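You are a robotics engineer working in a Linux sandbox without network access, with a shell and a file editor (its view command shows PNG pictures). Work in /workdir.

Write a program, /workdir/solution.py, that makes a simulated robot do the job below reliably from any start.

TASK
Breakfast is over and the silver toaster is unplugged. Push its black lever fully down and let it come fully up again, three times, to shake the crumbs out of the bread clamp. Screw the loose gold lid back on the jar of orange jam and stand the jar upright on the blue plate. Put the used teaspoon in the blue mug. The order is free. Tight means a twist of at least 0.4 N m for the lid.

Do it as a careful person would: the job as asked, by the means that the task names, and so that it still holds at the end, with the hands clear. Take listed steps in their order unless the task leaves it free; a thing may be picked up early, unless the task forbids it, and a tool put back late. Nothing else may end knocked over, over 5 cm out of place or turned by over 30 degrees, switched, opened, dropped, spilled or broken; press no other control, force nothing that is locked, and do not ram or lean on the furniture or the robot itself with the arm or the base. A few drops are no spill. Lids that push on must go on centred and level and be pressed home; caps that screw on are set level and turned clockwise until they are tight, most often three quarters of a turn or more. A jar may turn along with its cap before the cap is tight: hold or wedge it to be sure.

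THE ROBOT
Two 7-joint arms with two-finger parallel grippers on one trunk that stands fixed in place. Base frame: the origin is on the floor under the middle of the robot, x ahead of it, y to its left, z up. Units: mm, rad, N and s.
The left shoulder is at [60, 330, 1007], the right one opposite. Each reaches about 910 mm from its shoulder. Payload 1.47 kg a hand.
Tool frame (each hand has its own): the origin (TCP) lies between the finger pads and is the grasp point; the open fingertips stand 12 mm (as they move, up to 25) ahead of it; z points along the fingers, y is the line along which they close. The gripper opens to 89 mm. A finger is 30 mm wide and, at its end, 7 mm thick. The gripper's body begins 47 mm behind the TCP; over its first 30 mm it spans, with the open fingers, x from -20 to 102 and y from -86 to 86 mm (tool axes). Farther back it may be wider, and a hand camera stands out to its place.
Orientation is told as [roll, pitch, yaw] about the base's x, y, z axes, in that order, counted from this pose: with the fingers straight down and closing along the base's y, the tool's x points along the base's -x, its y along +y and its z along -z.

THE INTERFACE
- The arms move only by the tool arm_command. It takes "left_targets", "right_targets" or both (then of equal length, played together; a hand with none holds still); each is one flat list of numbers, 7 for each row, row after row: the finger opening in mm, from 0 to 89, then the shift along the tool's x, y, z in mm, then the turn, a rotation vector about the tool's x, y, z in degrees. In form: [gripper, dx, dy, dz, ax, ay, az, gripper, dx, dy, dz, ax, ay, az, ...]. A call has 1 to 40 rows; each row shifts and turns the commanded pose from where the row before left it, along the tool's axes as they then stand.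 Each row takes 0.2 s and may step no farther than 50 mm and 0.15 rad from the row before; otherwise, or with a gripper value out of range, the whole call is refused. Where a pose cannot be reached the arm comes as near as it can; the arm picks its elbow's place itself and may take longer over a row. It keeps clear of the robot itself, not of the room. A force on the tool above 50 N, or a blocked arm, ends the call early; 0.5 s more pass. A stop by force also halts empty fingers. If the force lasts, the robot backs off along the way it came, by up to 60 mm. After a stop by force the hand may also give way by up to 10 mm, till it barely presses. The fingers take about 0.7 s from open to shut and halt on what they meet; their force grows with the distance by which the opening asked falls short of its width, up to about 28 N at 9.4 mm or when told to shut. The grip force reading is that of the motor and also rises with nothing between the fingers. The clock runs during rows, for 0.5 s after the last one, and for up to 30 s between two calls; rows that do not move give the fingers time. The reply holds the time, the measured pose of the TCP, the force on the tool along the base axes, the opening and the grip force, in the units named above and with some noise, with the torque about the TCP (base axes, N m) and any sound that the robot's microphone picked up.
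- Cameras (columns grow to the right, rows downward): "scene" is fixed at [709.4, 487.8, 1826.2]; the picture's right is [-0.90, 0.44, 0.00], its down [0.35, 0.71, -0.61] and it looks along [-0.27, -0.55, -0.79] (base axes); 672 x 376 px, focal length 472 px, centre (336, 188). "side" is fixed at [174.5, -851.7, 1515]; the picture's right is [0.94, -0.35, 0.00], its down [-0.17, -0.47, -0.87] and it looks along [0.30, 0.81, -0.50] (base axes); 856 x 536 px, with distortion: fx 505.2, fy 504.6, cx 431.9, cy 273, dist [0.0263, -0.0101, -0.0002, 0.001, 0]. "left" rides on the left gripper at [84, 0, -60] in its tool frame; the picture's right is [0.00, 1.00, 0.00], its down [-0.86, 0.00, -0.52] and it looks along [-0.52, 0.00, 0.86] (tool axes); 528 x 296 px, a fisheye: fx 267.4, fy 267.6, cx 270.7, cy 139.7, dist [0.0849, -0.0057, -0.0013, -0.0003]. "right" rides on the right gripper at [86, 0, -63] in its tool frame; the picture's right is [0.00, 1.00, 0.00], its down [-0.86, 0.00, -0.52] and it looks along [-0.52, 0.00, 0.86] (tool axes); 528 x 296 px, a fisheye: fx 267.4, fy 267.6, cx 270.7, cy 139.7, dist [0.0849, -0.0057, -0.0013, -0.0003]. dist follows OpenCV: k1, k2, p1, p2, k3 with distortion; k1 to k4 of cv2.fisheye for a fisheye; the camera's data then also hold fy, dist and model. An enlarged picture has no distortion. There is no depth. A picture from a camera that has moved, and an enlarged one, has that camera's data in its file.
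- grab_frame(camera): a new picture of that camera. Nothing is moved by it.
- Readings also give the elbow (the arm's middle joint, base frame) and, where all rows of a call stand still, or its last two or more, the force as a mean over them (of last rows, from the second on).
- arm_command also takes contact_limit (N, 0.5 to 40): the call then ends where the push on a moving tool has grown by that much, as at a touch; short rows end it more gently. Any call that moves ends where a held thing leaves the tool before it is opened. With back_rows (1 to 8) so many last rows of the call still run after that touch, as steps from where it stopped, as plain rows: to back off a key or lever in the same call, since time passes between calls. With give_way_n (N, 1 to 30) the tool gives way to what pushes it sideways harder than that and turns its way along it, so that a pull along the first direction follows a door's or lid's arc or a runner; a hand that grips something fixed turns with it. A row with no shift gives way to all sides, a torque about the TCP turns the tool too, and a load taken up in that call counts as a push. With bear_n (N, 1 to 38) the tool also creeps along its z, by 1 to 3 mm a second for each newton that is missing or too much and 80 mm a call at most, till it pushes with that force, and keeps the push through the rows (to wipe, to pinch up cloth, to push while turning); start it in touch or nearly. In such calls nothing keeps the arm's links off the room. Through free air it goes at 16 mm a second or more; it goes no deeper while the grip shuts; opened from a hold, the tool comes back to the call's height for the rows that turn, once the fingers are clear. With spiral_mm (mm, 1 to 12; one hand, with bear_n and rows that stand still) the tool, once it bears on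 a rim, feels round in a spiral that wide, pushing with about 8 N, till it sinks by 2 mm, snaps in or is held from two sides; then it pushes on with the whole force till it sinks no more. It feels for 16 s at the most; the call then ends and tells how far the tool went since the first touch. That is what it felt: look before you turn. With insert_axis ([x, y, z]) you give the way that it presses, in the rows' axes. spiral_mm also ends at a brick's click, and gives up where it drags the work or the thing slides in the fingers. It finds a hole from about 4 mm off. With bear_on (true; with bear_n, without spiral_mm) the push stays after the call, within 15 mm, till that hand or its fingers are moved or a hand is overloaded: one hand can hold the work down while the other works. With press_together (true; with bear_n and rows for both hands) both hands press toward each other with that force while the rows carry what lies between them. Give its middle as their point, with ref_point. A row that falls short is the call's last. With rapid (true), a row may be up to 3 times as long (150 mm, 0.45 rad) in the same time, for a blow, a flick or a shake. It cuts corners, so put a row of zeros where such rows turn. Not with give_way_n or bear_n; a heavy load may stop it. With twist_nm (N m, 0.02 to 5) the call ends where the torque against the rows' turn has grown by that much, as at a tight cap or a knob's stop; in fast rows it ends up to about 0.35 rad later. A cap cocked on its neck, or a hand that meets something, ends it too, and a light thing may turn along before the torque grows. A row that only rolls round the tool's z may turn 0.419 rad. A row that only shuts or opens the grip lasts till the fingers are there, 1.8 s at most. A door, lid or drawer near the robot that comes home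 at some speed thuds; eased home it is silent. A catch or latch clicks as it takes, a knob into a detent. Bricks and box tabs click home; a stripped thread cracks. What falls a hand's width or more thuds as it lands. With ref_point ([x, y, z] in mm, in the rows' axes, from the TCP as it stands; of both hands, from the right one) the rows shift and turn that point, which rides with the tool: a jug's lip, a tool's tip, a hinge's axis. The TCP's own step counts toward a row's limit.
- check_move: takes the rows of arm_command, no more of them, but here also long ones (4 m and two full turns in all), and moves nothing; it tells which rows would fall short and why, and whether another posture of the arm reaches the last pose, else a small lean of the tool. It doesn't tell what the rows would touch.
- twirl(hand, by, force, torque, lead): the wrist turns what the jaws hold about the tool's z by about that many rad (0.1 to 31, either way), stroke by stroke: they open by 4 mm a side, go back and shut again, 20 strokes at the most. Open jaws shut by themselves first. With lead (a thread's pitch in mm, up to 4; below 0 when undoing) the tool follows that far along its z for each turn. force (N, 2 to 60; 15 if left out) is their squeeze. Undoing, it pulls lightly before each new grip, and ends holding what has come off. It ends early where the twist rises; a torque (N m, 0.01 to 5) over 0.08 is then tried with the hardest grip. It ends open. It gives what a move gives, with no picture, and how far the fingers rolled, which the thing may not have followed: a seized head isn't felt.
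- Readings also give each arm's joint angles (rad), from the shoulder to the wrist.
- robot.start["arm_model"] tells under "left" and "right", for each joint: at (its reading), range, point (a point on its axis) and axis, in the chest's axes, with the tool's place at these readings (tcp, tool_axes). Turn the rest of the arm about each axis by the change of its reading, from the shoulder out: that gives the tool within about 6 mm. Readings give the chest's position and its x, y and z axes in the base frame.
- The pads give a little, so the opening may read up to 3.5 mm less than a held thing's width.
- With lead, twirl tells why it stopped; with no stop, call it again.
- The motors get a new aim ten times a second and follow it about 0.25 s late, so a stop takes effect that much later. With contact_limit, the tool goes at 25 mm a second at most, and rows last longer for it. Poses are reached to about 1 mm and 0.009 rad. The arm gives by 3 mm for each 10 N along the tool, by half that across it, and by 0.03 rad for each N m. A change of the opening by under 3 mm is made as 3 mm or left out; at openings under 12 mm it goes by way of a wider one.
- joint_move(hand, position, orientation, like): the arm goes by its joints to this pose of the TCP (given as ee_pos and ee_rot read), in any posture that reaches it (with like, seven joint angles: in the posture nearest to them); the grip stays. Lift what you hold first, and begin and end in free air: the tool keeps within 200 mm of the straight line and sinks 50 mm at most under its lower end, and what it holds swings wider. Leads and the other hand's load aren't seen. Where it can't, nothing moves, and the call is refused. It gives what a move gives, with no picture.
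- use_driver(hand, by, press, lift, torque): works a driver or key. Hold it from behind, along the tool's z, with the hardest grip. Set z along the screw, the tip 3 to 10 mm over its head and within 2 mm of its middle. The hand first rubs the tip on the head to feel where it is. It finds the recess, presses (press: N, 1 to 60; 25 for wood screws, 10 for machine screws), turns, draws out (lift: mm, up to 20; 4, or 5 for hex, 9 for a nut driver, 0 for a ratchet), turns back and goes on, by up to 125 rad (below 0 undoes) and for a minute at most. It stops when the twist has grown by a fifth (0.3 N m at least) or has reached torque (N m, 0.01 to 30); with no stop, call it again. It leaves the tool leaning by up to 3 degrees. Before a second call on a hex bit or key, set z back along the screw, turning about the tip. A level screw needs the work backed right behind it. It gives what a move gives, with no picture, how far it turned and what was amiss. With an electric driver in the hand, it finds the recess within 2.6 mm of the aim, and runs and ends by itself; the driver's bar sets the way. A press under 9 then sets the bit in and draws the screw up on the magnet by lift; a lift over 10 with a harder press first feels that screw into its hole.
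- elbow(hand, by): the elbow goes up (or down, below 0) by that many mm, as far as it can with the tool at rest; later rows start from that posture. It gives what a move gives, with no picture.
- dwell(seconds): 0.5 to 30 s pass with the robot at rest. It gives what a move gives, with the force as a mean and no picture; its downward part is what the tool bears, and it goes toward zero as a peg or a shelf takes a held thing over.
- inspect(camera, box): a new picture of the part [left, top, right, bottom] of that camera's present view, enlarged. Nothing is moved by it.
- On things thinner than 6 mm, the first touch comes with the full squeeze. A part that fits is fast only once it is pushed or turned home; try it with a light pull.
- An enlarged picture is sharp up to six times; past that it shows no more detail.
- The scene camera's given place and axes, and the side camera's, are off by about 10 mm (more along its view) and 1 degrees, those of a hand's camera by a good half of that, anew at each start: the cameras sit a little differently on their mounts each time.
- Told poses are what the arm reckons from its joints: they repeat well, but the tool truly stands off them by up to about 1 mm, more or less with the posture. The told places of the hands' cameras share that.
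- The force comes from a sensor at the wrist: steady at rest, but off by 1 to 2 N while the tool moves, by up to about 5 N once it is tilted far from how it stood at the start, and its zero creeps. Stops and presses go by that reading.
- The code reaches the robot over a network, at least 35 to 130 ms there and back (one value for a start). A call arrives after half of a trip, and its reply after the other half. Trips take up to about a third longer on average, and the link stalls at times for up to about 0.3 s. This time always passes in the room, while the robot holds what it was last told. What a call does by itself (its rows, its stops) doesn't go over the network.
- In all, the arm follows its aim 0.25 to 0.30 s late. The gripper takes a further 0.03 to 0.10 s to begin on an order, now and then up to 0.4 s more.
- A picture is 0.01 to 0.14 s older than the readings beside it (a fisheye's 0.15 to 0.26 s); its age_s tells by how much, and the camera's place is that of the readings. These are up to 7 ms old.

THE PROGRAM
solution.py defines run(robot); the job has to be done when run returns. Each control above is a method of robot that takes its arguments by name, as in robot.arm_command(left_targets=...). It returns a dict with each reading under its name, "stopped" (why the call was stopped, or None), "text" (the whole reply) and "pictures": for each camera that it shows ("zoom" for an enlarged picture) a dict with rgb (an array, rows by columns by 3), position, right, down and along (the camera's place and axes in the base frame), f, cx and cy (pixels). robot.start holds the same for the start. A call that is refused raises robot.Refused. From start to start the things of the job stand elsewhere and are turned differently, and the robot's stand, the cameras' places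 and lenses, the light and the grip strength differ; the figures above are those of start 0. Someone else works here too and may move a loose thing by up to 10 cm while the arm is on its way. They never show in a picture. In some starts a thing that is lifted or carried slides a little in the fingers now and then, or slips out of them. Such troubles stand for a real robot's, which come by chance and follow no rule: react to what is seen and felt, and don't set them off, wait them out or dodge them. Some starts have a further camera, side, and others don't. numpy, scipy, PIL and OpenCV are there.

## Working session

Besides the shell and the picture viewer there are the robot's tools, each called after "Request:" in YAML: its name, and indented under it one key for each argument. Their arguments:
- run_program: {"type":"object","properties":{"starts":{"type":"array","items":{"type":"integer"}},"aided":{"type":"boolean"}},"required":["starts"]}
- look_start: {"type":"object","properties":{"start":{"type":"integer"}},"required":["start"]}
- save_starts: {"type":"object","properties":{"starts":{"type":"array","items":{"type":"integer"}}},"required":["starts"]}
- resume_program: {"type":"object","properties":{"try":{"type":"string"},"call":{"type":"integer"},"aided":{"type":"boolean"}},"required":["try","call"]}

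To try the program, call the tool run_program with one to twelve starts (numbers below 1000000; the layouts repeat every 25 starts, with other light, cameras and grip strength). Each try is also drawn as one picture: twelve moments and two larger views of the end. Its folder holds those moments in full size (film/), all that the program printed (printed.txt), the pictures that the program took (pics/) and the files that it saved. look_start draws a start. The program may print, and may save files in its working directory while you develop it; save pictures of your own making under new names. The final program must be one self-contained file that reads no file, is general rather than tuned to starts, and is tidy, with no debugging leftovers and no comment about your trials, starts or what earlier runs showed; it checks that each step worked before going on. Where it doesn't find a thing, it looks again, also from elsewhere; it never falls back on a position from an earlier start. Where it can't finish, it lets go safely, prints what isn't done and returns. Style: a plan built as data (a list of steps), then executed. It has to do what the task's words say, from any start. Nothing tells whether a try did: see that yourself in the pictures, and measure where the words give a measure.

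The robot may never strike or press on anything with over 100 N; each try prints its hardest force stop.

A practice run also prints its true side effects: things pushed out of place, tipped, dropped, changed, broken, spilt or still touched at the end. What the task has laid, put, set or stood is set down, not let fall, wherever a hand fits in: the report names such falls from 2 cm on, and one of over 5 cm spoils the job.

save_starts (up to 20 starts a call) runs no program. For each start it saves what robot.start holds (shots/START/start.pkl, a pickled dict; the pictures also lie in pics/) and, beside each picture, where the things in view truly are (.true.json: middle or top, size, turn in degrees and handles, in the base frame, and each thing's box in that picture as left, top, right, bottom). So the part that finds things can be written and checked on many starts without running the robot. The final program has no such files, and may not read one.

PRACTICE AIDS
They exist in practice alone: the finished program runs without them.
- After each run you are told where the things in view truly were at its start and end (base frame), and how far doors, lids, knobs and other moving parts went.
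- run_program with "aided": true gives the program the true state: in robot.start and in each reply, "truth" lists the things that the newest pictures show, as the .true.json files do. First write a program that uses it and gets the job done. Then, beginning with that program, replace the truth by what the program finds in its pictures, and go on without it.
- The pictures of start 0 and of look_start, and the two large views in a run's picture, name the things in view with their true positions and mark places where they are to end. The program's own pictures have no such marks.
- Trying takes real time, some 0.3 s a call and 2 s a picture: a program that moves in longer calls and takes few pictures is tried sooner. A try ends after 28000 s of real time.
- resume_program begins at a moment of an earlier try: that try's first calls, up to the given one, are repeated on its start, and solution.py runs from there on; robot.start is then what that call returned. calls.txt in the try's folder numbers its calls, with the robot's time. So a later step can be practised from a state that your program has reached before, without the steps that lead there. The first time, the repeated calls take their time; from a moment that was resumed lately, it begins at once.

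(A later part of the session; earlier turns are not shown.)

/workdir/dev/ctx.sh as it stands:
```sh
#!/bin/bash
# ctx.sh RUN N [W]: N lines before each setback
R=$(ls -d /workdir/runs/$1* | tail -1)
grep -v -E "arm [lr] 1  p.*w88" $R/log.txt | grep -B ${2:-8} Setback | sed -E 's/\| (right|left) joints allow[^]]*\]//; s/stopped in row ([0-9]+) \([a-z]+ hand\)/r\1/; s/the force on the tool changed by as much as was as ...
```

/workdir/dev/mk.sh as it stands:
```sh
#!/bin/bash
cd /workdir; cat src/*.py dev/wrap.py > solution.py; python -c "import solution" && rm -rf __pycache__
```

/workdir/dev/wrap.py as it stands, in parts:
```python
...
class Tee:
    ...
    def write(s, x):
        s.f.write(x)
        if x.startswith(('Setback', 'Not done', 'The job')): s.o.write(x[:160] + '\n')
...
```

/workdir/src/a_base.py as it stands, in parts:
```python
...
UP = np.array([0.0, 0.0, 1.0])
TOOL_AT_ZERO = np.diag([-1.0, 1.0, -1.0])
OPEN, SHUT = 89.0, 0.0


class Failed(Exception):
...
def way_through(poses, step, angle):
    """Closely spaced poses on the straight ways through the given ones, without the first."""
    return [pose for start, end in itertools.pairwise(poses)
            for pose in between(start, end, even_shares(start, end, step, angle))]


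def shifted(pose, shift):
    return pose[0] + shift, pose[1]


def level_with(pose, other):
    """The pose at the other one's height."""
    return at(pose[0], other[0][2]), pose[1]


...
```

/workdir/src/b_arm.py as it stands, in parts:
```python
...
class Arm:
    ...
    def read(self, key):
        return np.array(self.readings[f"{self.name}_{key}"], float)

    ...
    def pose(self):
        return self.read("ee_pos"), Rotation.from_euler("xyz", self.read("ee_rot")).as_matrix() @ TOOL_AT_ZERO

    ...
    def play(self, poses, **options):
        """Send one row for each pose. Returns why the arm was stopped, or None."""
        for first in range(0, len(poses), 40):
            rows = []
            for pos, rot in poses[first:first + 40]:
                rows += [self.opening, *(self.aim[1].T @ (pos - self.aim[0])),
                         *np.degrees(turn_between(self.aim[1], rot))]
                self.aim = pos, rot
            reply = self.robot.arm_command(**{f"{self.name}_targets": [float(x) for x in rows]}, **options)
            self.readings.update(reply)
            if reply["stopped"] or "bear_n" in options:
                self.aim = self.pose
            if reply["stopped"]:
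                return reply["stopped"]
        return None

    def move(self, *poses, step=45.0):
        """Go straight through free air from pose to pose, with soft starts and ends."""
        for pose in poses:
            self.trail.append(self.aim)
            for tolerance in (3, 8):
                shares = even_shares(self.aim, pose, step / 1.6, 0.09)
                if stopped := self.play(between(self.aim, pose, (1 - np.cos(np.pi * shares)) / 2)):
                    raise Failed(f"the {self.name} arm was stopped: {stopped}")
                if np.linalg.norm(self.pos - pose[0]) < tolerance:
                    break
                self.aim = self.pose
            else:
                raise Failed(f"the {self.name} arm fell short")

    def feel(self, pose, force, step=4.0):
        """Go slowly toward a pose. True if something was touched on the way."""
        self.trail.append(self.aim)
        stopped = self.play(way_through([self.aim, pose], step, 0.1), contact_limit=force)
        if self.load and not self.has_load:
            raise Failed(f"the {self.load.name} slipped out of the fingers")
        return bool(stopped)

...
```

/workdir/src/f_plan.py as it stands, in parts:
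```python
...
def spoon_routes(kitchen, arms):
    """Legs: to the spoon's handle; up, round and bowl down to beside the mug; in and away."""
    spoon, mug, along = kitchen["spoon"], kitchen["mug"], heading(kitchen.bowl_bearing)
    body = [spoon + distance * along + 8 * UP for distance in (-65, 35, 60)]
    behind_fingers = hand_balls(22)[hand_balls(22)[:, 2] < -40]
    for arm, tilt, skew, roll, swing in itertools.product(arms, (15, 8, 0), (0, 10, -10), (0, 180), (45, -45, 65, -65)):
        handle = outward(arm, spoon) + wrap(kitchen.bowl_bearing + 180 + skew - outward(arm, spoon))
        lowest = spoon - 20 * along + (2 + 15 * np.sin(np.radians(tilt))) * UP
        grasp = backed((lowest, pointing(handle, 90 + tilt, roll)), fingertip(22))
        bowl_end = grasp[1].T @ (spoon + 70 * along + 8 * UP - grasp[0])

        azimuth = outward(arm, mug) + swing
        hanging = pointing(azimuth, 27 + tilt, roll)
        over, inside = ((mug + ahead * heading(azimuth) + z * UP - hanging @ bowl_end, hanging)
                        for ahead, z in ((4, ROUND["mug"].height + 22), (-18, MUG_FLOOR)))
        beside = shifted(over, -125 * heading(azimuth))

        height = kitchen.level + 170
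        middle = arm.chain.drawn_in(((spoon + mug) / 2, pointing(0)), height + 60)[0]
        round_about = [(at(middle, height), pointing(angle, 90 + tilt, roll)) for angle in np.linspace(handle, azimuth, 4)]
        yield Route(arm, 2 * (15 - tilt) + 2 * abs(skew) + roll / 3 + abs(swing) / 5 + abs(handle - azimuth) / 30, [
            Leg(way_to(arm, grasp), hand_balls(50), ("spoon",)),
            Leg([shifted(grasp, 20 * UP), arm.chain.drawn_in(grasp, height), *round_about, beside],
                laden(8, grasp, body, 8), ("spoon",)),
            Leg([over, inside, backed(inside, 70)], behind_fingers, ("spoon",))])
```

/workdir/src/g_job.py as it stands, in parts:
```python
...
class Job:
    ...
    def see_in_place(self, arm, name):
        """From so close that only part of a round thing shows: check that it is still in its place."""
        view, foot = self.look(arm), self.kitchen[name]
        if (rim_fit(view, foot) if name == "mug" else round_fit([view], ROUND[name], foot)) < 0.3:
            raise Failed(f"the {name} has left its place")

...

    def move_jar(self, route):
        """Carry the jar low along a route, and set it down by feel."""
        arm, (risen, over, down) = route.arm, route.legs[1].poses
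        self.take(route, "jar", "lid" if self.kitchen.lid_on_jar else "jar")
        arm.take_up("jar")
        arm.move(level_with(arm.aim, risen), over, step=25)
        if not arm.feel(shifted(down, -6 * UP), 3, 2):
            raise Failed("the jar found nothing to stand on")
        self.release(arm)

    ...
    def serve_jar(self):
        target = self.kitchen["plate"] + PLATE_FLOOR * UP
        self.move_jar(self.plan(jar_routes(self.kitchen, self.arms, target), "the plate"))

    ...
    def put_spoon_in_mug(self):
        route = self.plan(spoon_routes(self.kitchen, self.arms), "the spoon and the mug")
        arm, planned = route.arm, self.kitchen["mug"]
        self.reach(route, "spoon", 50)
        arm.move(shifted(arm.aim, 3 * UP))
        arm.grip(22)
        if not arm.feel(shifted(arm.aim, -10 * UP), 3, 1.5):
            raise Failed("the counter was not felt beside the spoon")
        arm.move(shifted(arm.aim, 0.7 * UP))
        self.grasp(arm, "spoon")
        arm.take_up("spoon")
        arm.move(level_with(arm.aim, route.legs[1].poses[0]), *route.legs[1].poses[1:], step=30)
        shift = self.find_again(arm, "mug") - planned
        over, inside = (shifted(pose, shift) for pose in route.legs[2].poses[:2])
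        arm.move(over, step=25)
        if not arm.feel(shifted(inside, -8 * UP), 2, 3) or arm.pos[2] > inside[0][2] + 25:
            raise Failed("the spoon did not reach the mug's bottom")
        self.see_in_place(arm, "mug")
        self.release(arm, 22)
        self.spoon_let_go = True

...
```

```bash
cd /workdir && python - <<'E'
import re
def sub(f,a,b):
    s=open(f).read(); assert s.count(a)==1,(f,a,s.count(a)); open(f,'w').write(s.replace(a,b))
sub('src/b_arm.py','''        self.trail.append(self.aim)
        stopped = self.play(way_through([self.aim, pose], step, 0.1), contact_limit=force)
''','''        self.trail.append(self.aim)
        step = max(step, np.linalg.norm(pose[0] - self.aim[0]) / (MOST_ROWS - 1))
        stopped = self.play(way_through([self.aim, pose], step, 0.1), contact_limit=force)
''')
sub('src/b_arm.py','''        for first in range(0, len(poses), 40):
            rows = []
            for pos, rot in poses[first:first + 40]:''','''        for first in range(0, len(poses), MOST_ROWS):
            rows = []
            for pos, rot in poses[first:first + MOST_ROWS]:''')
sub('src/a_base.py','OPEN, SHUT = 89.0, 0.0\n','OPEN, SHUT = 89.0, 0.0\nMOST_ROWS = 40\n')
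sub('src/f_plan.py','27 + tilt','23 + tilt')
sub('src/g_job.py','''        if not arm.feel(shifted(inside, -8 * UP), 2, 3) or arm.pos[2] > inside[0][2] + 25:
''','''        arm.feel(shifted(inside, -5 * UP), 2.5, 3)
        if arm.pos[2] > inside[0][2] + 25:
''')
sub('src/g_job.py','''        arm.move(level_with(arm.aim, risen), over, step=25)
        if not''','''        arm.move(level_with(arm.aim, risen), over, step=25)
        if onto:
            self.see_in_place(arm, onto)
        if not''')
sub('src/g_job.py','def move_jar(self, route):','def move_jar(self, route, onto=None):')
sub('src/g_job.py','"the plate"))','"the plate"), "plate")')
E
cd dev; cat t_plan.py; time python t_plan.py 0 2>&1 | tail -30
```

```text
from data import *
from summ import truth
g=src(*'abcdef'); globals().update({k:v for k,v in g.items() if k!='__name__'})
def setup(s,rng=None):
    st=pickle.load(open(f'/workdir/shots/{s}/start.pkl','rb')); T=truth(s); rb=NS(start=st); arms=[Arm(rb,st,h) for h in('left','right')]
    P={}
    if 'lid' not in T: T['lid']={'centre':np.array(T['toaster lever']['handles'][0])-[262,50,0]}
    for n,k in dict(lid='lid',jar='apricot jam jar',mug='mug blue_top',plate='side plate_top',spoon='teaspoon').items(): P[n]=at(ctr(T[k]),915)
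    P['lever']=at(T['toaster lever']['handles'][0],1077)
    K=Kitchen(915.,None,P,T['mug blue_top']['yaw'],T['teaspoon']['yaw']); edge=P['lid'][0]-120; K.edge=edge
    if rng is not None:
        n=['lid','jar','mug','spoon','plate'][rng.integers(5)]; old=P[n]
        for _ in range(200):
            P[n]=old+heading(rng.uniform(0,360))*rng.uniform(50,100); B=np.array(K.blocks(n))
            if (B[:,0]-B[:,4]).min()>edge and K.room(np.c_[B[:,:2],np.full(len(B),915+5.),np.zeros(len(B))],(n,))>B[:,4].max()+15: break
        else: P[n]=old
        K.moved=n
    pts=np.array([(x,y) for x in np.arange(edge+5,900,10) for y in np.arange(-600,500,10.)]); keep=[K.room(np.array([[*p,920,0]]))>0 and gap(p,P['lever']+[-28,195,0])>100 for p in pts[abs(pts[:,1])<330]]
    K.bare=cKDTree(pts[abs(pts[:,1])<330][keep]); return K,arms
def d(r):
    if r is None: return 'NONE!!!'
    R=r.legs[0].poses[-1][1]; return f"{r.arm.name[0]} c{r.cost:.0f} dn{np.degrees(np.arcsin(-R[2,2])):.0f} rm{hand_room(K,r):.0f}"
if __name__=='__main__':
  seed=int(sys.argv[1]); 
  for s in range(25):
    K,arms=setup(s,np.random.default_rng(seed*100+s) if seed else None); t=time.time(); o=f'{s:2d} '+getattr(K,'moved','')+f" jar{K['jar'][:2].astype(int)} "
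    o+='feel '+('ok' if choose(K,feeling_routes(K,arms)) else 'NONE!!!')
    if not screwing_routes(K,arms):
        r=route_to_work_spot(K,arms); o+=' | move '+d(r)
        if r: K.places['jar']=at(r.legs[1].poses[-1][0],915); o+=str(K['jar'][:2].astype(int))
    h=screwing_routes(K,arms); o+=' | hold '+(d(h[0])+' / '+d(h[1]) if h else 'NONE!!!')
    K.places['lid']=K['jar']+[0,0,95]; tgt=K['plate']+[0,0,6]; o+=' | serve '+d(choose(K,jar_routes(K,arms,tgt)))
    K.places['jar']=tgt; K.places['lid']=tgt+[0,0,95]
    o+=' | lever '+d(choose(K,lever_routes(K,arms)))+' | spoon '+d(choose(K,spoon_routes(K,arms)))
    if not seed or 'NONE' in o or len(sys.argv)>2: print(o,f'{time.time()-t:.0f}s',flush=True)
 0  jar[ 552 -107] feel ok | hold l c3 dn5 rm14 / r c0 dn90 rm24 | serve l c47 dn70 rm80 | lever l c37 dn45 rm43 | spoon r c10 dn75 rm22 2s
 1  jar[691  77] feel ok | move l c47 dn70 rm26[480 180] | hold r c3 dn5 rm32 / l c5 dn90 rm19 | serve l c40 dn90 rm165 | lever l c39 dn45 rm43 | spoon r c12 dn75 rm22 2s
 2  jar[617 -96] feel ok | hold l c17 dn5 rm6 / r c0 dn90 rm21 | serve r c46 dn90 rm35 | lever l c36 dn45 rm43 | spoon r c24 dn82 rm15 2s
 3  jar[464 134] feel ok | hold r c13 dn5 rm34 / l c18 dn90 rm24 | serve l c40 dn90 rm182 | lever l c37 dn45 rm43 | spoon r c12 dn75 rm22 2s
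 4  jar[556 -75] feel ok | hold l c3 dn5 rm77 / r c0 dn90 rm24 | serve l c47 dn70 rm115 | lever l c34 dn45 rm43 | spoon r c9 dn75 rm22 2s
 5  jar[709  53] feel ok | move l c60 dn40 rm13[540 -60] | hold l c3 dn5 rm19 / r c0 dn90 rm22 | serve l c47 dn70 rm57 | lever l c37 dn45 rm43 | spoon r c12 dn75 rm22 2s
 6  jar[676  17] feel ok | move l c47 dn70 rm47[520 -20] | hold l c3 dn5 rm23 / r c2 dn90 rm21 | serve l c40 dn90 rm116 | lever l c36 dn45 rm43 | spoon r c10 dn75 rm22 2s
 7  jar[ 631 -138] feel ok | hold l c17 dn5 rm49 / r c0 dn90 rm24 | serve r c47 dn70 rm99 | lever l c37 dn45 rm43 | spoon r c9 dn75 rm11 2s
 8  jar[666 -13] feel ok | move l c47 dn70 rm34[ 440 -100] | hold l c3 dn5 rm63 / r c5 dn90 rm24 | serve l c40 dn90 rm82 | lever l c37 dn45 rm43 | spoon r c10 dn75 rm22 2s
 9  jar[ 734 -139] feel ok | move r c47 dn70 rm48[480 -60] | hold l c3 dn5 rm66 / r c8 dn90 rm23 | serve l c40 dn90 rm75 | lever l c34 dn45 rm43 | spoon r c11 dn75 rm22 2s
10  jar[ 572 -194] feel ok | hold l c3 dn5 rm32 / r c0 dn90 rm24 | serve r c47 dn70 rm54 | lever l c36 dn45 rm43 | spoon r c39 dn90 rm12 1s
11  jar[572  82] feel ok | hold r c3 dn5 rm42 / l c15 dn90 rm21 | serve l c40 dn90 rm35 | lever l c34 dn45 rm43 | spoon r c11 dn75 rm22 2s
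12  jar[666 -28] feel ok | move l c47 dn70 rm74[520 -20] | hold l c3 dn5 rm50 / r c2 dn90 rm21 | serve l c40 dn90 rm120 | lever l c36 dn45 rm43 | spoon r c30 dn75 rm9 2s
13  jar[ 723 -160] feel ok | move r c47 dn70 rm46[580 -80] | hold l c3 dn5 rm20 / r c10 dn90 rm24 | serve l c53 dn70 rm46 | lever l c37 dn45 rm43 | spoon r c11 dn75 rm22 2s
14  jar[ 699 -231] feel ok | move r c47 dn70 rm26[ 400 -100] | hold l c3 dn5 rm96 / r c5 dn90 rm23 | serve l c40 dn90 rm64 | lever l c35 dn45 rm43 | spoon r c14 dn75 rm22 2s
15  jar[637  29] feel ok | move l c47 dn70 rm26[420 -80] | hold l c3 dn5 rm32 / r c5 dn90 rm23 | serve l c40 dn90 rm75 | lever l c37 dn45 rm43 | spoon r c10 dn75 rm22 2s
16  jar[701 -34] feel ok | move r c47 dn70 rm69[520 -20] | hold l c3 dn5 rm22 / r c2 dn90 rm21 | serve l c40 dn90 rm94 | lever l c36 dn45 rm43 | spoon r c11 dn75 rm22 2s
17  jar[660 -30] feel ok | move l c47 dn70 rm39[ 440 -100] | hold l c3 dn5 rm25 / r c5 dn90 rm24 | serve l c40 dn90 rm38 | lever l c37 dn45 rm43 | spoon r c9 dn75 rm22 2s
18  jar[ 802 -115] feel ok | move r c55 dn55 rm26[540 -60] | hold l c3 dn5 rm26 / r c0 dn90 rm22 | serve l c47 dn70 rm64 | lever l c47 dn55 rm29 | spoon r c10 dn75 rm22 2s
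19  jar[ 786 -187] feel ok | move r c52 dn55 rm27[ 420 -220] | hold l c3 dn5 rm22 / r c0 dn90 rm24 | serve l c47 dn70 rm41 | lever l c37 dn45 rm43 | spoon r c10 dn75 rm22 2s
20  jar[671 -54] feel ok | move r c47 dn70 rm33[600 -60] | hold l c17 dn5 rm37 / r c18 dn90 rm24 | serve l c47 dn70 rm91 | lever l c37 dn45 rm43 | spoon r c11 dn75 rm22 2s
21  jar[716 -80] feel ok | move r c60 dn40 rm26[400 140] | hold r c3 dn5 rm40 / l c5 dn90 rm21 | serve l c40 dn90 rm145 | lever l c35 dn45 rm43 | spoon r c31 dn75 rm11 2s
22  jar[694  75] feel ok | move l c60 dn40 rm20[ 640 -140] | hold l c27 dn5 rm10 / r c0 dn90 rm24 | serve r c47 dn70 rm53 | lever l c37 dn45 rm43 | spoon r c11 dn75 rm22 2s
23  jar[670  11] feel ok | move l c52 dn55 rm31[ 440 -100] | hold l c3 dn5 rm12 / r c5 dn90 rm23 | serve l c40 dn90 rm79 | lever l c37 dn45 rm43 | spoon r c10 dn75 rm22 2s
24  jar[654  35] feel ok | move l c55 dn55 rm10[580   0] | hold l c27 dn5 rm9 / r c8 dn90 rm24 | serve l c40 dn90 rm47 | lever l c35 dn45 rm43 | spoon r c12 dn75 rm22 2s
real	1m5.986s
user	1m5.757s
sys	0m0.168s
```

```bash
cd /workdir && dev/mk.sh
```

```text
(no output)
```

Request:
run_program:
  starts: [10,11,12,13,14,15,16,17]
  aided: true

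```text
start 10: the program ran to its end; ended at 672 s after 390 calls; force stops 0; side effects: none; picture: runs/016_start10/film.png
truly, at the start (base frame, mm): toaster lever middle [831.0, 20.0, 1041.0], slid to -0.0 (shut 0.0, open 76.0); apricot jam jar middle [572.0, -194.0, 966.0], turned 45.0 degrees; side plate top [432.0, 200.0, 921.0], turned 86.0 degrees; teaspoon middle [700.0, -189.0, 922.0], turned 130.0 degrees; mug blue top [608.0, -378.0, 922.0], turned 60.0 degrees; lid middle [450.0, -30.0, 922.0], turned -90.0 degrees; side plate middle [432.0, 200.0, 925.0], turned 86.0 degrees
truly, at the end (base frame, mm): toaster lever middle [831.0, 20.0, 1041.0], slid to -0.0 (shut 0.0, open 76.0); apricot jam jar middle [432.0, 200.0, 973.0], turned 83.0 degrees; side plate top [432.0, 200.0, 921.0], turned 86.0 degrees; teaspoon middle [625.0, -390.0, 984.0], turned 153.0 degrees; mug blue top [612.0, -382.0, 922.0], turned 71.0 degrees; third tripod leg middle [355.0, 535.0, 958.0], turned to 2.7 degrees (shut 0.0, open 52.0); lid middle [432.0, 200.0, 1021.0], turned 49.0 degrees; second tripod leg middle [358.0, 522.0, 928.0], turned to 2.2 degrees (shut 0.0, open 52.0); first tripod leg middle [354.0, 565.0, 930.0], turned to 7.7 degrees (shut 0.0, open 52.0); phone tripod middle [541.0, 560.0, 948.0], turned 97.0 degrees; side plate middle [432.0, 200.0, 925.0], turned 86.0 degrees
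truly, parts that move: toaster lever slides from 0 (shut) to 76 (open) mm: -0 at the start, -0 to 76 on the way, -0 at the end; third tripod leg turns from 0 (shut) to 52 (open) degrees: 2.7 at the start, 2.7 to 2.7 on the way, 2.7 at the end; second tripod leg turns from 0 (shut) to 52 (open) degrees: 2.2 at the start, 2.2 to 2.2 on the way, 2.2 at the end; first tripod leg turns from 0 (shut) to 52 (open) degrees: 7.7 at the start, 7.7 to 7.7 on the way, 7.7 at the end; toaster browning dial turns from 0 (shut) to 250 (open) degrees: 100 at the start, 100 to 100 on the way, 100 at the end; kettle switch turns from 0 (shut) to 14 (open) degrees: 0 at the start, 0 to 0 on the way, 0 at the end; kettle lid turns from 0 (shut) to 82 (open) degrees: -0 at the start, -0 to -0 on the way, -0 at the end; toaster cancel button slides from 0 (shut) to 2 (open) mm: -0 at the start, -0 to -0 on the way, -0 at the end
Setback: the fingers missed the spoon
The job is done.

start 11: the program ran to its end; ended at 696 s after 389 calls; force stops 0; side effects: none; picture: runs/016_start11/film.png
truly, at the start (base frame, mm): toaster lever middle [831.0, 120.0, 1041.0], slid to -0.0 (shut 0.0, open 76.0); apricot jam jar middle [572.0, 82.0, 966.0], turned 135.0 degrees; side plate top [439.0, 290.0, 921.0], turned 105.0 degrees; teaspoon middle [614.0, -160.0, 922.0], turned -62.0 degrees; mug blue top [756.0, -186.0, 922.0], turned 173.0 degrees; lid middle [450.0, 70.0, 922.0], turned -90.0 degrees; side plate middle [439.0, 290.0, 925.0], turned 105.0 degrees
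truly, at the end (base frame, mm): toaster lever middle [831.0, 120.0, 1041.0], slid to -0.0 (shut 0.0, open 76.0); apricot jam jar middle [440.0, 289.0, 973.0], turned 159.0 degrees; side plate top [439.0, 290.0, 921.0], turned 105.0 degrees; teaspoon middle [768.0, -169.0, 985.0], turned -122.0 degrees; mug blue top [756.0, -186.0, 922.0], turned 173.0 degrees; lid middle [440.0, 289.0, 1021.0], turned -176.0 degrees; third tripod leg middle [355.0, 635.0, 958.0], turned to 2.7 degrees (shut 0.0, open 52.0); second tripod leg middle [358.0, 622.0, 928.0], turned to 2.2 degrees (shut 0.0, open 52.0); side plate middle [439.0, 290.0, 925.0], turned 105.0 degrees; first tripod leg middle [354.0, 665.0, 930.0], turned to 7.7 degrees (shut 0.0, open 52.0)
truly, parts that move: toaster lever slides from 0 (shut) to 76 (open) mm: -0 at the start, -0 to 76 on the way, -0 at the end; third tripod leg turns from 0 (shut) to 52 (open) degrees: 2.7 at the start, 2.7 to 2.7 on the way, 2.7 at the end; second tripod leg turns from 0 (shut) to 52 (open) degrees: 2.2 at the start, 2.2 to 2.2 on the way, 2.2 at the end; first tripod leg turns from 0 (shut) to 52 (open) degrees: 7.7 at the start, 7.7 to 7.7 on the way, 7.7 at the end; kettle switch turns from 0 (shut) to 14 (open) degrees: 0 at the start, 0 to 0 on the way, 0 at the end; kettle lid turns from 0 (shut) to 82 (open) degrees: -0 at the start, -0 to -0 on the way, -0 at the end; toaster browning dial turns from 0 (shut) to 250 (open) degrees: 100 at the start, 100 to 100 on the way, 100 at the end; toaster cancel button slides from 0 (shut) to 2 (open) mm: -0 at the start, -0 to -0 on the way, -0 at the end
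Setback: the right arm was stopped: stopped in row 1 (right hand): the held thing left the tool; the commanded pose is now the measured one
The job is done.

start 12: the program ran to its end; ended at 698 s after 391 calls; force stops 0; side effects: none; picture: runs/016_start12/film.png
truly, at the start (base frame, mm): toaster lever middle [881.0, 170.0, 1041.0], slid to -0.0 (shut 0.0, open 76.0); apricot jam jar middle [666.0, -28.0, 966.0], turned 106.0 degrees; side plate top [470.0, 343.0, 921.0], turned 78.0 degrees; teaspoon middle [453.0, -191.0, 922.0], turned 142.0 degrees; mug blue top [531.0, -317.0, 922.0], turned -102.0 degrees; lid middle [500.0, 120.0, 922.0], turned -90.0 degrees; side plate middle [470.0, 343.0, 925.0], turned 78.0 degrees
truly, at the end (base frame, mm): toaster lever middle [881.0, 170.0, 1041.0], slid to -0.0 (shut 0.0, open 76.0); apricot jam jar middle [471.0, 343.0, 973.0], turned 139.0 degrees; side plate top [470.0, 343.0, 921.0], turned 78.0 degrees; teaspoon middle [537.0, -330.0, 981.0], turned 126.0 degrees; mug blue top [532.0, -319.0, 922.0], turned -106.0 degrees; lid middle [471.0, 343.0, 1021.0], turned -54.0 degrees; side plate middle [470.0, 343.0, 925.0], turned 78.0 degrees; mug middle [527.0, -336.0, 962.0], turned -106.0 degrees; third tripod leg middle [405.0, 685.0, 958.0], turned to 2.7 degrees (shut 0.0, open 52.0); second tripod leg middle [408.0, 672.0, 928.0], turned to 2.2 degrees (shut 0.0, open 52.0)
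truly, parts that move: toaster lever slides from 0 (shut) to 76 (open) mm: -0 at the start, -0 to 76 on the way, -0 at the end; third tripod leg turns from 0 (shut) to 52 (open) degrees: 2.7 at the start, 2.7 to 2.7 on the way, 2.7 at the end; second tripod leg turns from 0 (shut) to 52 (open) degrees: 2.2 at the start, 2.2 to 2.2 on the way, 2.2 at the end; kettle switch turns from 0 (shut) to 14 (open) degrees: 0 at the start, 0 to 0 on the way, 0 at the end; kettle lid turns from 0 (shut) to 82 (open) degrees: -0 at the start, -0 to -0 on the way, -0 at the end; toaster browning dial turns from 0 (shut) to 250 (open) degrees: 100 at the start, 100 to 100 on the way, 100 at the end; toaster cancel button slides from 0 (shut) to 2 (open) mm: -0 at the start, -0 to -0 on the way, -0 at the end; kitchen scale tare button slides from 0 (shut) to 2 (open) mm: -0 at the start, -0 to -0 on the way, -0 at the end
The job is done.

start 13: the program ran to its end; ended at 799 s after 449 calls; force stops 0; side effects: none; picture: runs/016_start13/film.png
truly, at the start (base frame, mm): toaster lever middle [881.0, 70.0, 1041.0], slid to -0.0 (shut 0.0, open 76.0); apricot jam jar middle [723.0, -160.0, 966.0], turned -8.0 degrees; side plate top [486.0, 401.0, 921.0], turned -96.0 degrees; teaspoon middle [563.0, -323.0, 922.0], turned 89.0 degrees; mug blue top [473.0, -173.0, 922.0], turned 87.0 degrees; lid middle [500.0, 20.0, 922.0], turned -90.0 degrees; mug middle [474.0, -155.0, 962.0], turned 87.0 degrees
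truly, at the end (base frame, mm): toaster lever middle [881.0, 70.0, 1041.0], slid to -0.0 (shut 0.0, open 76.0); apricot jam jar middle [487.0, 400.0, 973.0], turned 68.0 degrees; side plate top [486.0, 401.0, 921.0], turned -96.0 degrees; teaspoon middle [488.0, -179.0, 983.0], turned 156.0 degrees; mug blue top [473.0, -173.0, 922.0], turned 87.0 degrees; lid middle [487.0, 400.0, 1021.0], turned 48.0 degrees; third tripod leg middle [405.0, 585.0, 958.0], turned to 2.7 degrees (shut 0.0, open 52.0); second tripod leg middle [408.0, 572.0, 928.0], turned to 2.2 degrees (shut 0.0, open 52.0); side plate middle [486.0, 401.0, 925.0], turned -96.0 degrees; first tripod leg middle [404.0, 615.0, 930.0], turned to 7.7 degrees (shut 0.0, open 52.0)
truly, parts that move: toaster lever slides from 0 (shut) to 76 (open) mm: -0 at the start, -0 to 76 on the way, -0 at the end; third tripod leg turns from 0 (shut) to 52 (open) degrees: 2.7 at the start, 2.7 to 2.7 on the way, 2.7 at the end; second tripod leg turns from 0 (shut) to 52 (open) degrees: 2.2 at the start, 2.2 to 2.2 on the way, 2.2 at the end; first tripod leg turns from 0 (shut) to 52 (open) degrees: 7.7 at the start, 7.7 to 7.7 on the way, 7.7 at the end; kettle lid turns from 0 (shut) to 82 (open) degrees: -0 at the start, -0 to -0 on the way, -0 at the end; kettle switch turns from 0 (shut) to 14 (open) degrees: 0 at the start, 0 to 0 on the way, 0 at the end; toaster browning dial turns from 0 (shut) to 250 (open) degrees: 100 at the start, 100 to 100 on the way, 100 at the end; toaster cancel button slides from 0 (shut) to 2 (open) mm: -0 at the start, -0 to -0 on the way, -0 at the end
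Setback: the fingers missed the spoon
The job is done.

start 14: the program ran to its end; ended at 892 s after 503 calls; force stops 0; side effects: none; picture: runs/016_start14/film.png
truly, at the start (base frame, mm): toaster lever middle [831.0, 70.0, 1041.0], slid to -0.0 (shut 0.0, open 76.0); apricot jam jar middle [699.0, -231.0, 966.0], turned -87.0 degrees; side plate top [439.0, 380.0, 921.0], turned 79.0 degrees; teaspoon middle [508.0, -203.0, 922.0], turned -2.0 degrees; mug blue top [490.0, -461.0, 922.0], turned -62.0 degrees; third tripod leg middle [355.0, 585.0, 958.0], turned to 2.7 degrees (shut 0.0, open 52.0); second tripod leg middle [358.0, 572.0, 928.0], turned to 2.2 degrees (shut 0.0, open 52.0); first tripod leg middle [354.0, 615.0, 930.0], turned to 7.7 degrees (shut 0.0, open 52.0); phone tripod middle [541.0, 610.0, 948.0], turned 97.0 degrees; tripod extension middle [590.0, 615.0, 951.0], slid to 0.0 (shut 0.0, open 150.0); side plate middle [439.0, 380.0, 925.0], turned 79.0 degrees; phone clamp jaw middle [714.0, 630.0, 991.0], slid to -0.0 (shut 0.0, open 28.0); tripod thumb screw middle [678.0, 654.0, 956.0], turned to 0.0 degrees (shut 0.0, open 120.0); tripod head middle [703.0, 628.0, 947.0], turned to 85.0 degrees (shut 0.0, open 85.0); mobile phone middle [680.0, 430.0, 919.0], turned -84.0 degrees
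truly, at the end (base frame, mm): toaster lever middle [831.0, 70.0, 1041.0], slid to -0.0 (shut 0.0, open 76.0); apricot jam jar middle [443.0, 381.0, 973.0], turned -8.0 degrees; side plate top [439.0, 380.0, 921.0], turned 79.0 degrees; teaspoon middle [508.0, -203.0, 922.0], turned -2.0 degrees; mug blue top [490.0, -461.0, 922.0], turned -62.0 degrees; lid middle [443.0, 381.0, 1021.0], turned 15.0 degrees; third tripod leg middle [355.0, 585.0, 958.0], turned to 2.7 degrees (shut 0.0, open 52.0); mug middle [498.0, -477.0, 962.0], turned -62.0 degrees; second tripod leg middle [358.0, 572.0, 928.0], turned to 2.2 degrees (shut 0.0, open 52.0); side plate middle [439.0, 380.0, 925.0], turned 79.0 degrees; first tripod leg middle [354.0, 615.0, 930.0], turned to 7.7 degrees (shut 0.0, open 52.0); phone tripod middle [541.0, 610.0, 948.0], turned 97.0 degrees
truly, parts that move: toaster lever slides from 0 (shut) to 76 (open) mm: -0 at the start, -0 to 76 on the way, -0 at the end; third tripod leg turns from 0 (shut) to 52 (open) degrees: 2.7 at the start, 2.7 to 2.7 on the way, 2.7 at the end; second tripod leg turns from 0 (shut) to 52 (open) degrees: 2.2 at the start, 2.2 to 2.2 on the way, 2.2 at the end; first tripod leg turns from 0 (shut) to 52 (open) degrees: 7.7 at the start, 7.7 to 7.7 on the way, 7.7 at the end; tripod extension slides from 0 (shut) to 150 (open) mm: 0 at the start, 0 to 0 on the way, 0 at the end; phone clamp jaw slides from 0 (shut) to 28 (open) mm: -0 at the start, -0 to -0 on the way, -0 at the end; tripod thumb screw turns from 0 (shut) to 120 (open) degrees: 0 at the start, 0 to 0 on the way, 0 at the end; tripod head turns from 0 (shut) to 85 (open) degrees: 85 at the start, 85 to 85 on the way, 85 at the end
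Setback: the spoon is no longer where it was
Setback: the spoon is no longer where it was
Setback: the spoon is no longer where it was
Setback: the spoon is no longer where it was
Not done: put the teaspoon in the blue mug

start 15: the program ran to its end; ended at 869 s after 505 calls; force stops 0; side effects: none; picture: runs/016_start15/film.png
truly, at the start (base frame, mm): toaster lever middle [881.0, 70.0, 1041.0], slid to -0.0 (shut 0.0, open 76.0); apricot jam jar middle [637.0, 29.0, 966.0], turned -40.0 degrees; side plate top [472.0, 245.0, 921.0], turned 177.0 degrees; teaspoon middle [457.0, -202.0, 922.0], turned -174.0 degrees; mug blue top [675.0, -337.0, 922.0], turned 71.0 degrees; third tripod leg middle [405.0, 585.0, 958.0], turned to 2.7 degrees (shut 0.0, open 52.0); second tripod leg middle [408.0, 572.0, 928.0], turned to 2.2 degrees (shut 0.0, open 52.0); first tripod leg middle [404.0, 615.0, 930.0], turned to 7.7 degrees (shut 0.0, open 52.0); lid middle [500.0, 20.0, 922.0], turned -90.0 degrees
truly, at the end (base frame, mm): toaster lever middle [881.0, 70.0, 1041.0], slid to -0.0 (shut 0.0, open 76.0); apricot jam jar middle [474.0, 245.0, 973.0], turned -25.0 degrees; side plate top [472.0, 245.0, 921.0], turned 177.0 degrees; teaspoon middle [457.0, -202.0, 922.0], turned -174.0 degrees; mug blue top [675.0, -337.0, 922.0], turned 71.0 degrees; lid middle [474.0, 245.0, 1021.0], turned -3.0 degrees; third tripod leg middle [405.0, 585.0, 958.0], turned to 2.7 degrees (shut 0.0, open 52.0); second tripod leg middle [408.0, 572.0, 928.0], turned to 2.2 degrees (shut 0.0, open 52.0); first tripod leg middle [404.0, 615.0, 930.0], turned to 7.7 degrees (shut 0.0, open 52.0); side plate middle [472.0, 245.0, 925.0], turned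 177.0 degrees
truly, parts that move: toaster lever slides from 0 (shut) to 76 (open) mm: -0 at the start, -0 to 76 on the way, -0 at the end; third tripod leg turns from 0 (shut) to 52 (open) degrees: 2.7 at the start, 2.7 to 2.7 on the way, 2.7 at the end; second tripod leg turns from 0 (shut) to 52 (open) degrees: 2.2 at the start, 2.2 to 2.2 on the way, 2.2 at the end; first tripod leg turns from 0 (shut) to 52 (open) degrees: 7.7 at the start, 7.7 to 7.7 on the way, 7.7 at the end; kettle lid turns from 0 (shut) to 82 (open) degrees: -0 at the start, -0 to -0 on the way, -0 at the end; kettle switch turns from 0 (shut) to 14 (open) degrees: 0 at the start, 0 to 0 on the way, 0 at the end; toaster browning dial turns from 0 (shut) to 250 (open) degrees: 100 at the start, 100 to 100 on the way, 100 at the end; toaster cancel button slides from 0 (shut) to 2 (open) mm: -0 at the start, -0 to -0 on the way, -0 at the end
Setback: the spoon is no longer where it was
Setback: the spoon is no longer where it was
Setback: the spoon is no longer where it was
Setback: the spoon is no longer where it was
Not done: put the teaspoon in the blue mug

start 16: the program ran to its end; ended at 683 s after 388 calls; force stops 0; side effects: none; picture: runs/016_start16/film.png
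truly, at the start (base frame, mm): toaster lever middle [881.0, 170.0, 1041.0], slid to -0.0 (shut 0.0, open 76.0); apricot jam jar middle [701.0, -34.0, 966.0], turned -140.0 degrees; side plate top [483.0, 303.0, 921.0], turned -89.0 degrees; teaspoon middle [439.0, -205.0, 922.0], turned 58.0 degrees; mug blue top [557.0, -353.0, 922.0], turned 72.0 degrees; mug middle [562.0, -336.0, 962.0], turned 72.0 degrees; lid middle [500.0, 120.0, 922.0], turned -90.0 degrees
truly, at the end (base frame, mm): toaster lever middle [881.0, 170.0, 1041.0], slid to -0.0 (shut 0.0, open 76.0); apricot jam jar middle [484.0, 304.0, 973.0], turned -103.0 degrees; side plate top [483.0, 303.0, 921.0], turned -89.0 degrees; teaspoon middle [564.0, -359.0, 980.0], turned 129.0 degrees; mug blue top [557.0, -353.0, 922.0], turned 72.0 degrees; lid middle [484.0, 304.0, 1021.0], turned -59.0 degrees; side plate middle [483.0, 303.0, 925.0], turned -89.0 degrees; mug middle [562.0, -336.0, 962.0], turned 72.0 degrees; third tripod leg middle [405.0, 685.0, 958.0], turned to 2.7 degrees (shut 0.0, open 52.0); second tripod leg middle [408.0, 672.0, 928.0], turned to 2.2 degrees (shut 0.0, open 52.0)
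truly, parts that move: toaster lever slides from 0 (shut) to 76 (open) mm: -0 at the start, -0 to 76 on the way, -0 at the end; third tripod leg turns from 0 (shut) to 52 (open) degrees: 2.7 at the start, 2.7 to 2.7 on the way, 2.7 at the end; second tripod leg turns from 0 (shut) to 52 (open) degrees: 2.2 at the start, 2.2 to 2.2 on the way, 2.2 at the end; kettle switch turns from 0 (shut) to 14 (open) degrees: 0 at the start, 0 to 0 on the way, 0 at the end; kettle lid turns from 0 (shut) to 82 (open) degrees: -0 at the start, -0 to -0 on the way, -0 at the end; toaster browning dial turns from 0 (shut) to 250 (open) degrees: 100 at the start, 100 to 100 on the way, 100 at the end; toaster cancel button slides from 0 (shut) to 2 (open) mm: -0 at the start, -0 to -0 on the way, -0 at the end; kitchen scale tare button slides from 0 (shut) to 2 (open) mm: -0 at the start, -0 to -0 on the way, -0 at the end
The job is done.

start 17: the program ran to its end; ended at 852 s after 481 calls; force stops 0; side effects: none; picture: runs/016_start17/film.png
truly, at the start (base frame, mm): toaster lever middle [881.0, 70.0, 1041.0], slid to -0.0 (shut 0.0, open 76.0); apricot jam jar middle [660.0, -30.0, 966.0], turned -123.0 degrees; side plate top [480.0, 222.0, 921.0], turned 28.0 degrees; teaspoon middle [512.0, -392.0, 922.0], turned -120.0 degrees; mug blue top [440.0, -239.0, 922.0], turned 26.0 degrees; side plate middle [480.0, 222.0, 925.0], turned 28.0 degrees; lid middle [500.0, 20.0, 922.0], turned -90.0 degrees; mug middle [456.0, -231.0, 962.0], turned 26.0 degrees
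truly, at the end (base frame, mm): toaster lever middle [881.0, 70.0, 1041.0], slid to -0.0 (shut 0.0, open 76.0); apricot jam jar middle [481.0, 223.0, 973.0], turned -119.0 degrees; side plate top [480.0, 222.0, 921.0], turned 28.0 degrees; teaspoon middle [462.0, -338.0, 922.0], turned -124.0 degrees; mug blue top [440.0, -239.0, 922.0], turned 26.0 degrees; third tripod leg middle [405.0, 585.0, 958.0], turned to 2.7 degrees (shut 0.0, open 52.0); lid middle [481.0, 223.0, 1021.0], turned -12.0 degrees; second tripod leg middle [408.0, 572.0, 928.0], turned to 2.2 degrees (shut 0.0, open 52.0); mug middle [456.0, -231.0, 962.0], turned 26.0 degrees; first tripod leg middle [404.0, 615.0, 930.0], turned to 7.7 degrees (shut 0.0, open 52.0)
truly, parts that move: toaster lever slides from 0 (shut) to 76 (open) mm: -0 at the start, -0 to 76 on the way, -0 at the end; third tripod leg turns from 0 (shut) to 52 (open) degrees: 2.7 at the start, 2.7 to 2.7 on the way, 2.7 at the end; second tripod leg turns from 0 (shut) to 52 (open) degrees: 2.2 at the start, 2.2 to 2.2 on the way, 2.2 at the end; first tripod leg turns from 0 (shut) to 52 (open) degrees: 7.7 at the start, 7.7 to 7.7 on the way, 7.7 at the end; kettle lid turns from 0 (shut) to 82 (open) degrees: -0 at the start, -0 to -0 on the way, -0 at the end; kettle switch turns from 0 (shut) to 14 (open) degrees: 0 at the start, 0 to 0 on the way, 0 at the end; toaster browning dial turns from 0 (shut) to 250 (open) degrees: 100 at the start, 100 to 100 on the way, 100 at the end; toaster cancel button slides from 0 (shut) to 2 (open) mm: -0 at the start, -0 to -0 on the way, -0 at the end
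Setback: the fingers missed the spoon
Setback: there is no clear way to the spoon and the mug
Setback: there is no clear way to the spoon and the mug
Setback: there is no clear way to the spoon and the mug
Not done: put the teaspoon in the blue mug
```

```bash
cd /workdir && for s in 14 15; do echo "--- $s"; dev/ctx.sh 016_start$s 7 140 | head -20; done; echo; for s in 10 13 17; do echo "--- $s"; dev/ctx.sh 016_start$s 16 140 | head -17; done; grep -h "inplace plate" runs/016*/log.txt | tr '\n' ' '
```

```text
--- 14
#327 576s arm r 1  p[452.7,-202.1,1051.9] F[-0.8,0.7,-0.4] T[-0.08,-0.14,-0.02] w49.6  
#328 inspect right
== near spoon [509.5,-203.9,915.3] err [1.5,-0.9]
#329 579s arm r 14 {'contact_limit': 4} p[468.9,-202.8,997.4] F[-1.1,0.7,-0.3] T[-0.1,-0.17,-0.02] w49.6  
#330 580s arm r 1  p[468.9,-202.6,998.2] F[-0.8,0.7,-0.3] T[-0.09,-0.13,-0.02] w49.6  
#331 inspect right
== near spoon None
Setback: the spoon is no longer where it was
--
#372 655s arm r 1  p[452.0,-201.9,1051.3] F[-0.7,1.1,-0.6] T[-0.14,-0.14,-0.03] w49.6  
#373 inspect right
== near spoon [507.3,-203.2,915.3] err [-0.7,-0.2]
#374 658s arm r 14 {'contact_limit': 4} p[466.6,-202.1,998.8] F[-0.7,1.2,-0.6] T[-0.15,-0.14,-0.03] w49.6  
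#375 659s arm r 1  p[466.6,-202.0,999.0] F[-0.6,1.1,-0.6] T[-0.14,-0.13,-0.03] w49.6  
#376 inspect right
== near spoon None
Setback: the spoon is no longer where it was
--
#417 739s arm r 1  p[452.3,-201.4,1051.3] F[-0.4,1.0,-0.6] T[-0.13,-0.1,-0.03] w49.6  
#418 inspect right
--- 15
#329 582s arm r 1  p[515.1,-195.7,1050.6] F[-0.1,-0.1,0.1] T[0.03,-0.03,-0.01] w49.5  
#330 inspect right
== near spoon [459.3,-201.3,914.4] err [2.3,0.7]
#331 585s arm r 14 {'contact_limit': 4} p[500.3,-197.3,996.9] F[-0.1,0.1,-0.1] T[0.0,-0.01,0.0] w49.5  
#332 586s arm r 1  p[500.3,-197.4,997.0] F[0.0,-0.1,0.2] T[0.04,-0.01,-0.01] w49.5  
#333 inspect right
== near spoon None
Setback: the spoon is no longer where it was
--
#374 656s arm r 1  p[514.3,-196.2,1050.8] F[0.0,0.0,0.1] T[0.02,-0.01,-0.01] w49.5  
#375 inspect right
== near spoon [462.8,-201.9,914.4] err [5.8,0.1]
#376 660s arm r 14 {'contact_limit': 4} p[502.9,-198.2,997.1] F[0.0,-0.1,0.4] T[0.05,-0.03,-0.02] w49.5  
#377 661s arm r 1  p[503.0,-198.2,997.1] F[-0.3,-0.1,0.0] T[0.03,-0.06,-0.01] w49.5  
#378 inspect right
== near spoon None
Setback: the spoon is no longer where it was
--
#419 732s arm r 1  p[514.1,-195.9,1050.4] F[-0.1,0.0,0.0] T[0.01,-0.02,0.0] w49.5  
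#420 inspect right

--- 10
#271 487s arm r 1  p[300.0,-430.0,1280.1] F[-0.1,0.3,-0.1] T[-0.06,-0.01,0.0] w50.0  
#272 488s joi r 0  p[556.7,-234.0,1189.4] F[0.0,0.6,-0.2] T[-0.09,-0.01,0.01] w50.0  
#273 490s arm r 6  p[645.3,-217.4,1051.0] F[-0.1,0.4,-0.1] T[-0.07,-0.01,0.01] w50.0  
#274 491s arm r 1  p[645.1,-217.4,1051.4] F[-0.1,0.4,0.1] T[-0.06,-0.02,0.01] w50.0  
#275 inspect right
== near spoon [700.8,-187.8,914.8] err [0.8,1.2]
#276 496s arm r 23 {'contact_limit': 4} p[713.8,-203.3,997.3] F[-0.3,0.3,-0.3] T[-0.07,-0.03,0.0] w50.0  
#277 497s arm r 1  p[713.6,-203.2,996.8] F[-0.1,0.4,-0.2] T[-0.08,-0.02,0.0] w50.0  
#278 inspect right
== near spoon [699.7,-188.3,914.8] err [-0.3,0.7]
#279 500s arm r 14 {'contact_limit': 4} p[712.6,-204.0,941.8] F[-0.2,0.2,-0.1] T[-0.04,-0.02,0.01] w50.0  
#280 501s arm r 1  p[712.5,-204.2,945.3] F[-0.2,0.3,-0.1] T[-0.06,-0.03,0.0] w50.0  
#281 502s arm r 1  p[712.4,-204.2,945.2] F[-0.2,0.4,0.0] T[-0.07,-0.04,0.0] w21.9  
#282 504s arm r 7 {'contact_limit': 3} p[712.4,-204.1,940.2] F[-0.5,0.2,0.8] T[-0.04,-0.02,0.0] w21.9 STOP r7: touch
#283 505s arm r 1  p[712.4,-204.1,940.2] F[-0.3,0.1,0.5] T[-0.03,-0.01,0.0] w21.9  
#284 506s arm r 1  p[712.5,-204.2,941.0] F[-0.1,0.3,0.2] T[-0.05,-0.01,0.0] w0.0  
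Setback: the fingers missed the spoon
--- 13
#330 608s arm r 1  p[300.1,-430.1,1280.0] F[0.3,0.1,-0.1] T[0.0,0.06,-0.01] w49.5  
#331 610s joi r 0  p[553.8,-376.7,1189.2] F[0.4,0.2,0.2] T[-0.02,0.06,-0.01] w49.5  
#332 611s arm r 5  p[563.4,-377.4,1051.2] F[0.5,0.5,0.4] T[-0.07,0.09,0.01] w49.5  
#333 612s arm r 1  p[563.4,-377.7,1050.7] F[0.3,0.5,0.4] T[-0.08,0.06,0.0] w49.5  
#334 inspect right
== near spoon [564.0,-322.2,914.5] err [1.0,0.8]
#335 616s arm r 14 {'contact_limit': 4} p[564.1,-363.4,997.9] F[0.4,0.3,0.4] T[-0.04,0.06,-0.01] w49.5  
#336 617s arm r 1  p[563.9,-363.8,998.0] F[0.4,0.1,0.7] T[-0.02,0.07,0.0] w49.5  
#337 inspect right
== near spoon [563.8,-321.1,914.5] err [0.8,1.9]
#338 620s arm r 14 {'contact_limit': 4} p[563.9,-347.8,945.6] F[0.6,0.2,0.8] T[-0.06,0.1,0.02] w49.5  
#339 621s arm r 1  p[563.8,-348.0,948.7] F[0.5,0.4,0.3] T[-0.06,0.09,0.01] w49.5  
#340 622s arm r 1  p[563.8,-348.0,948.7] F[0.6,0.2,0.4] T[-0.04,0.09,0.01] w21.4  
#341 624s arm r 7 {'contact_limit': 3} p[563.8,-348.0,943.1] F[0.2,0.3,1.1] T[-0.05,0.07,0.0] w21.4 STOP r7: touch
#342 625s arm r 1  p[564.0,-348.0,943.9] F[0.4,0.6,0.5] T[-0.1,0.07,0.0] w21.4  
#343 626s arm r 1  p[564.0,-348.0,944.0] F[0.5,0.4,0.4] T[-0.06,0.09,0.0] w0.0  
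Setback: the fingers missed the spoon
--- 17
#325 583s arm r 1  p[299.9,-430.0,1280.1] F[0.6,0.5,-0.5] T[-0.09,0.08,-0.02] w50.0  
#326 586s joi r 0  p[530.3,-341.5,1189.2] F[0.2,0.4,-0.5] T[-0.08,0.01,-0.01] w50.0  
#327 588s arm r 5  p[540.0,-342.2,1050.7] F[0.3,0.8,-0.4] T[-0.12,0.05,-0.02] w50.0  
#328 589s arm r 1  p[539.9,-342.3,1050.4] F[0.1,0.6,-0.3] T[-0.1,0.02,-0.01] w50.0  
#329 inspect right
== near spoon [513.7,-391.1,914.3] err [1.7,0.9]
#330 592s arm r 14 {'contact_limit': 4} p[534.4,-355.0,997.8] F[-0.1,0.7,-0.3] T[-0.13,-0.02,0.0] w50.0  
#331 593s arm r 1  p[534.3,-354.8,998.0] F[-0.1,0.7,-0.5] T[-0.12,-0.02,0.0] w50.0  
#332 inspect right
== near spoon [513.0,-392.0,914.3] err [1.0,0.0]
#333 597s arm r 14 {'contact_limit': 4} p[527.2,-368.6,945.7] F[0.1,0.8,-0.5] T[-0.14,0.01,-0.01] w50.0  
#334 597s arm r 1  p[527.0,-368.7,948.8] F[0.0,0.6,-0.6] T[-0.13,-0.01,0.0] w50.0  
#335 598s arm r 1  p[527.0,-368.7,948.7] F[0.1,0.7,-0.5] T[-0.12,0.01,-0.01] w22.1  
#336 600s arm r 7 {'contact_limit': 3} p[526.7,-368.6,943.1] F[-0.1,0.7,0.0] T[-0.11,0.04,-0.01] w22.1 STOP r6: touch
#337 601s arm r 1  p[526.6,-368.6,943.9] F[0.2,0.6,-0.4] T[-0.1,0.03,-0.01] w22.1  
#338 602s arm r 1  p[526.7,-368.5,944.0] F[0.1,0.6,-0.6] T[-0.11,0.02,0.0] w0.0  
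Setback: the fingers missed the spoon
== inplace plate 0.49 == inplace plate 0.66 == inplace plate 0.57 == inplace plate 0.62 == inplace plate 0.49 == inplace plate 0.67 == inplace plate 0.45 == inplace plate 0.47 
```

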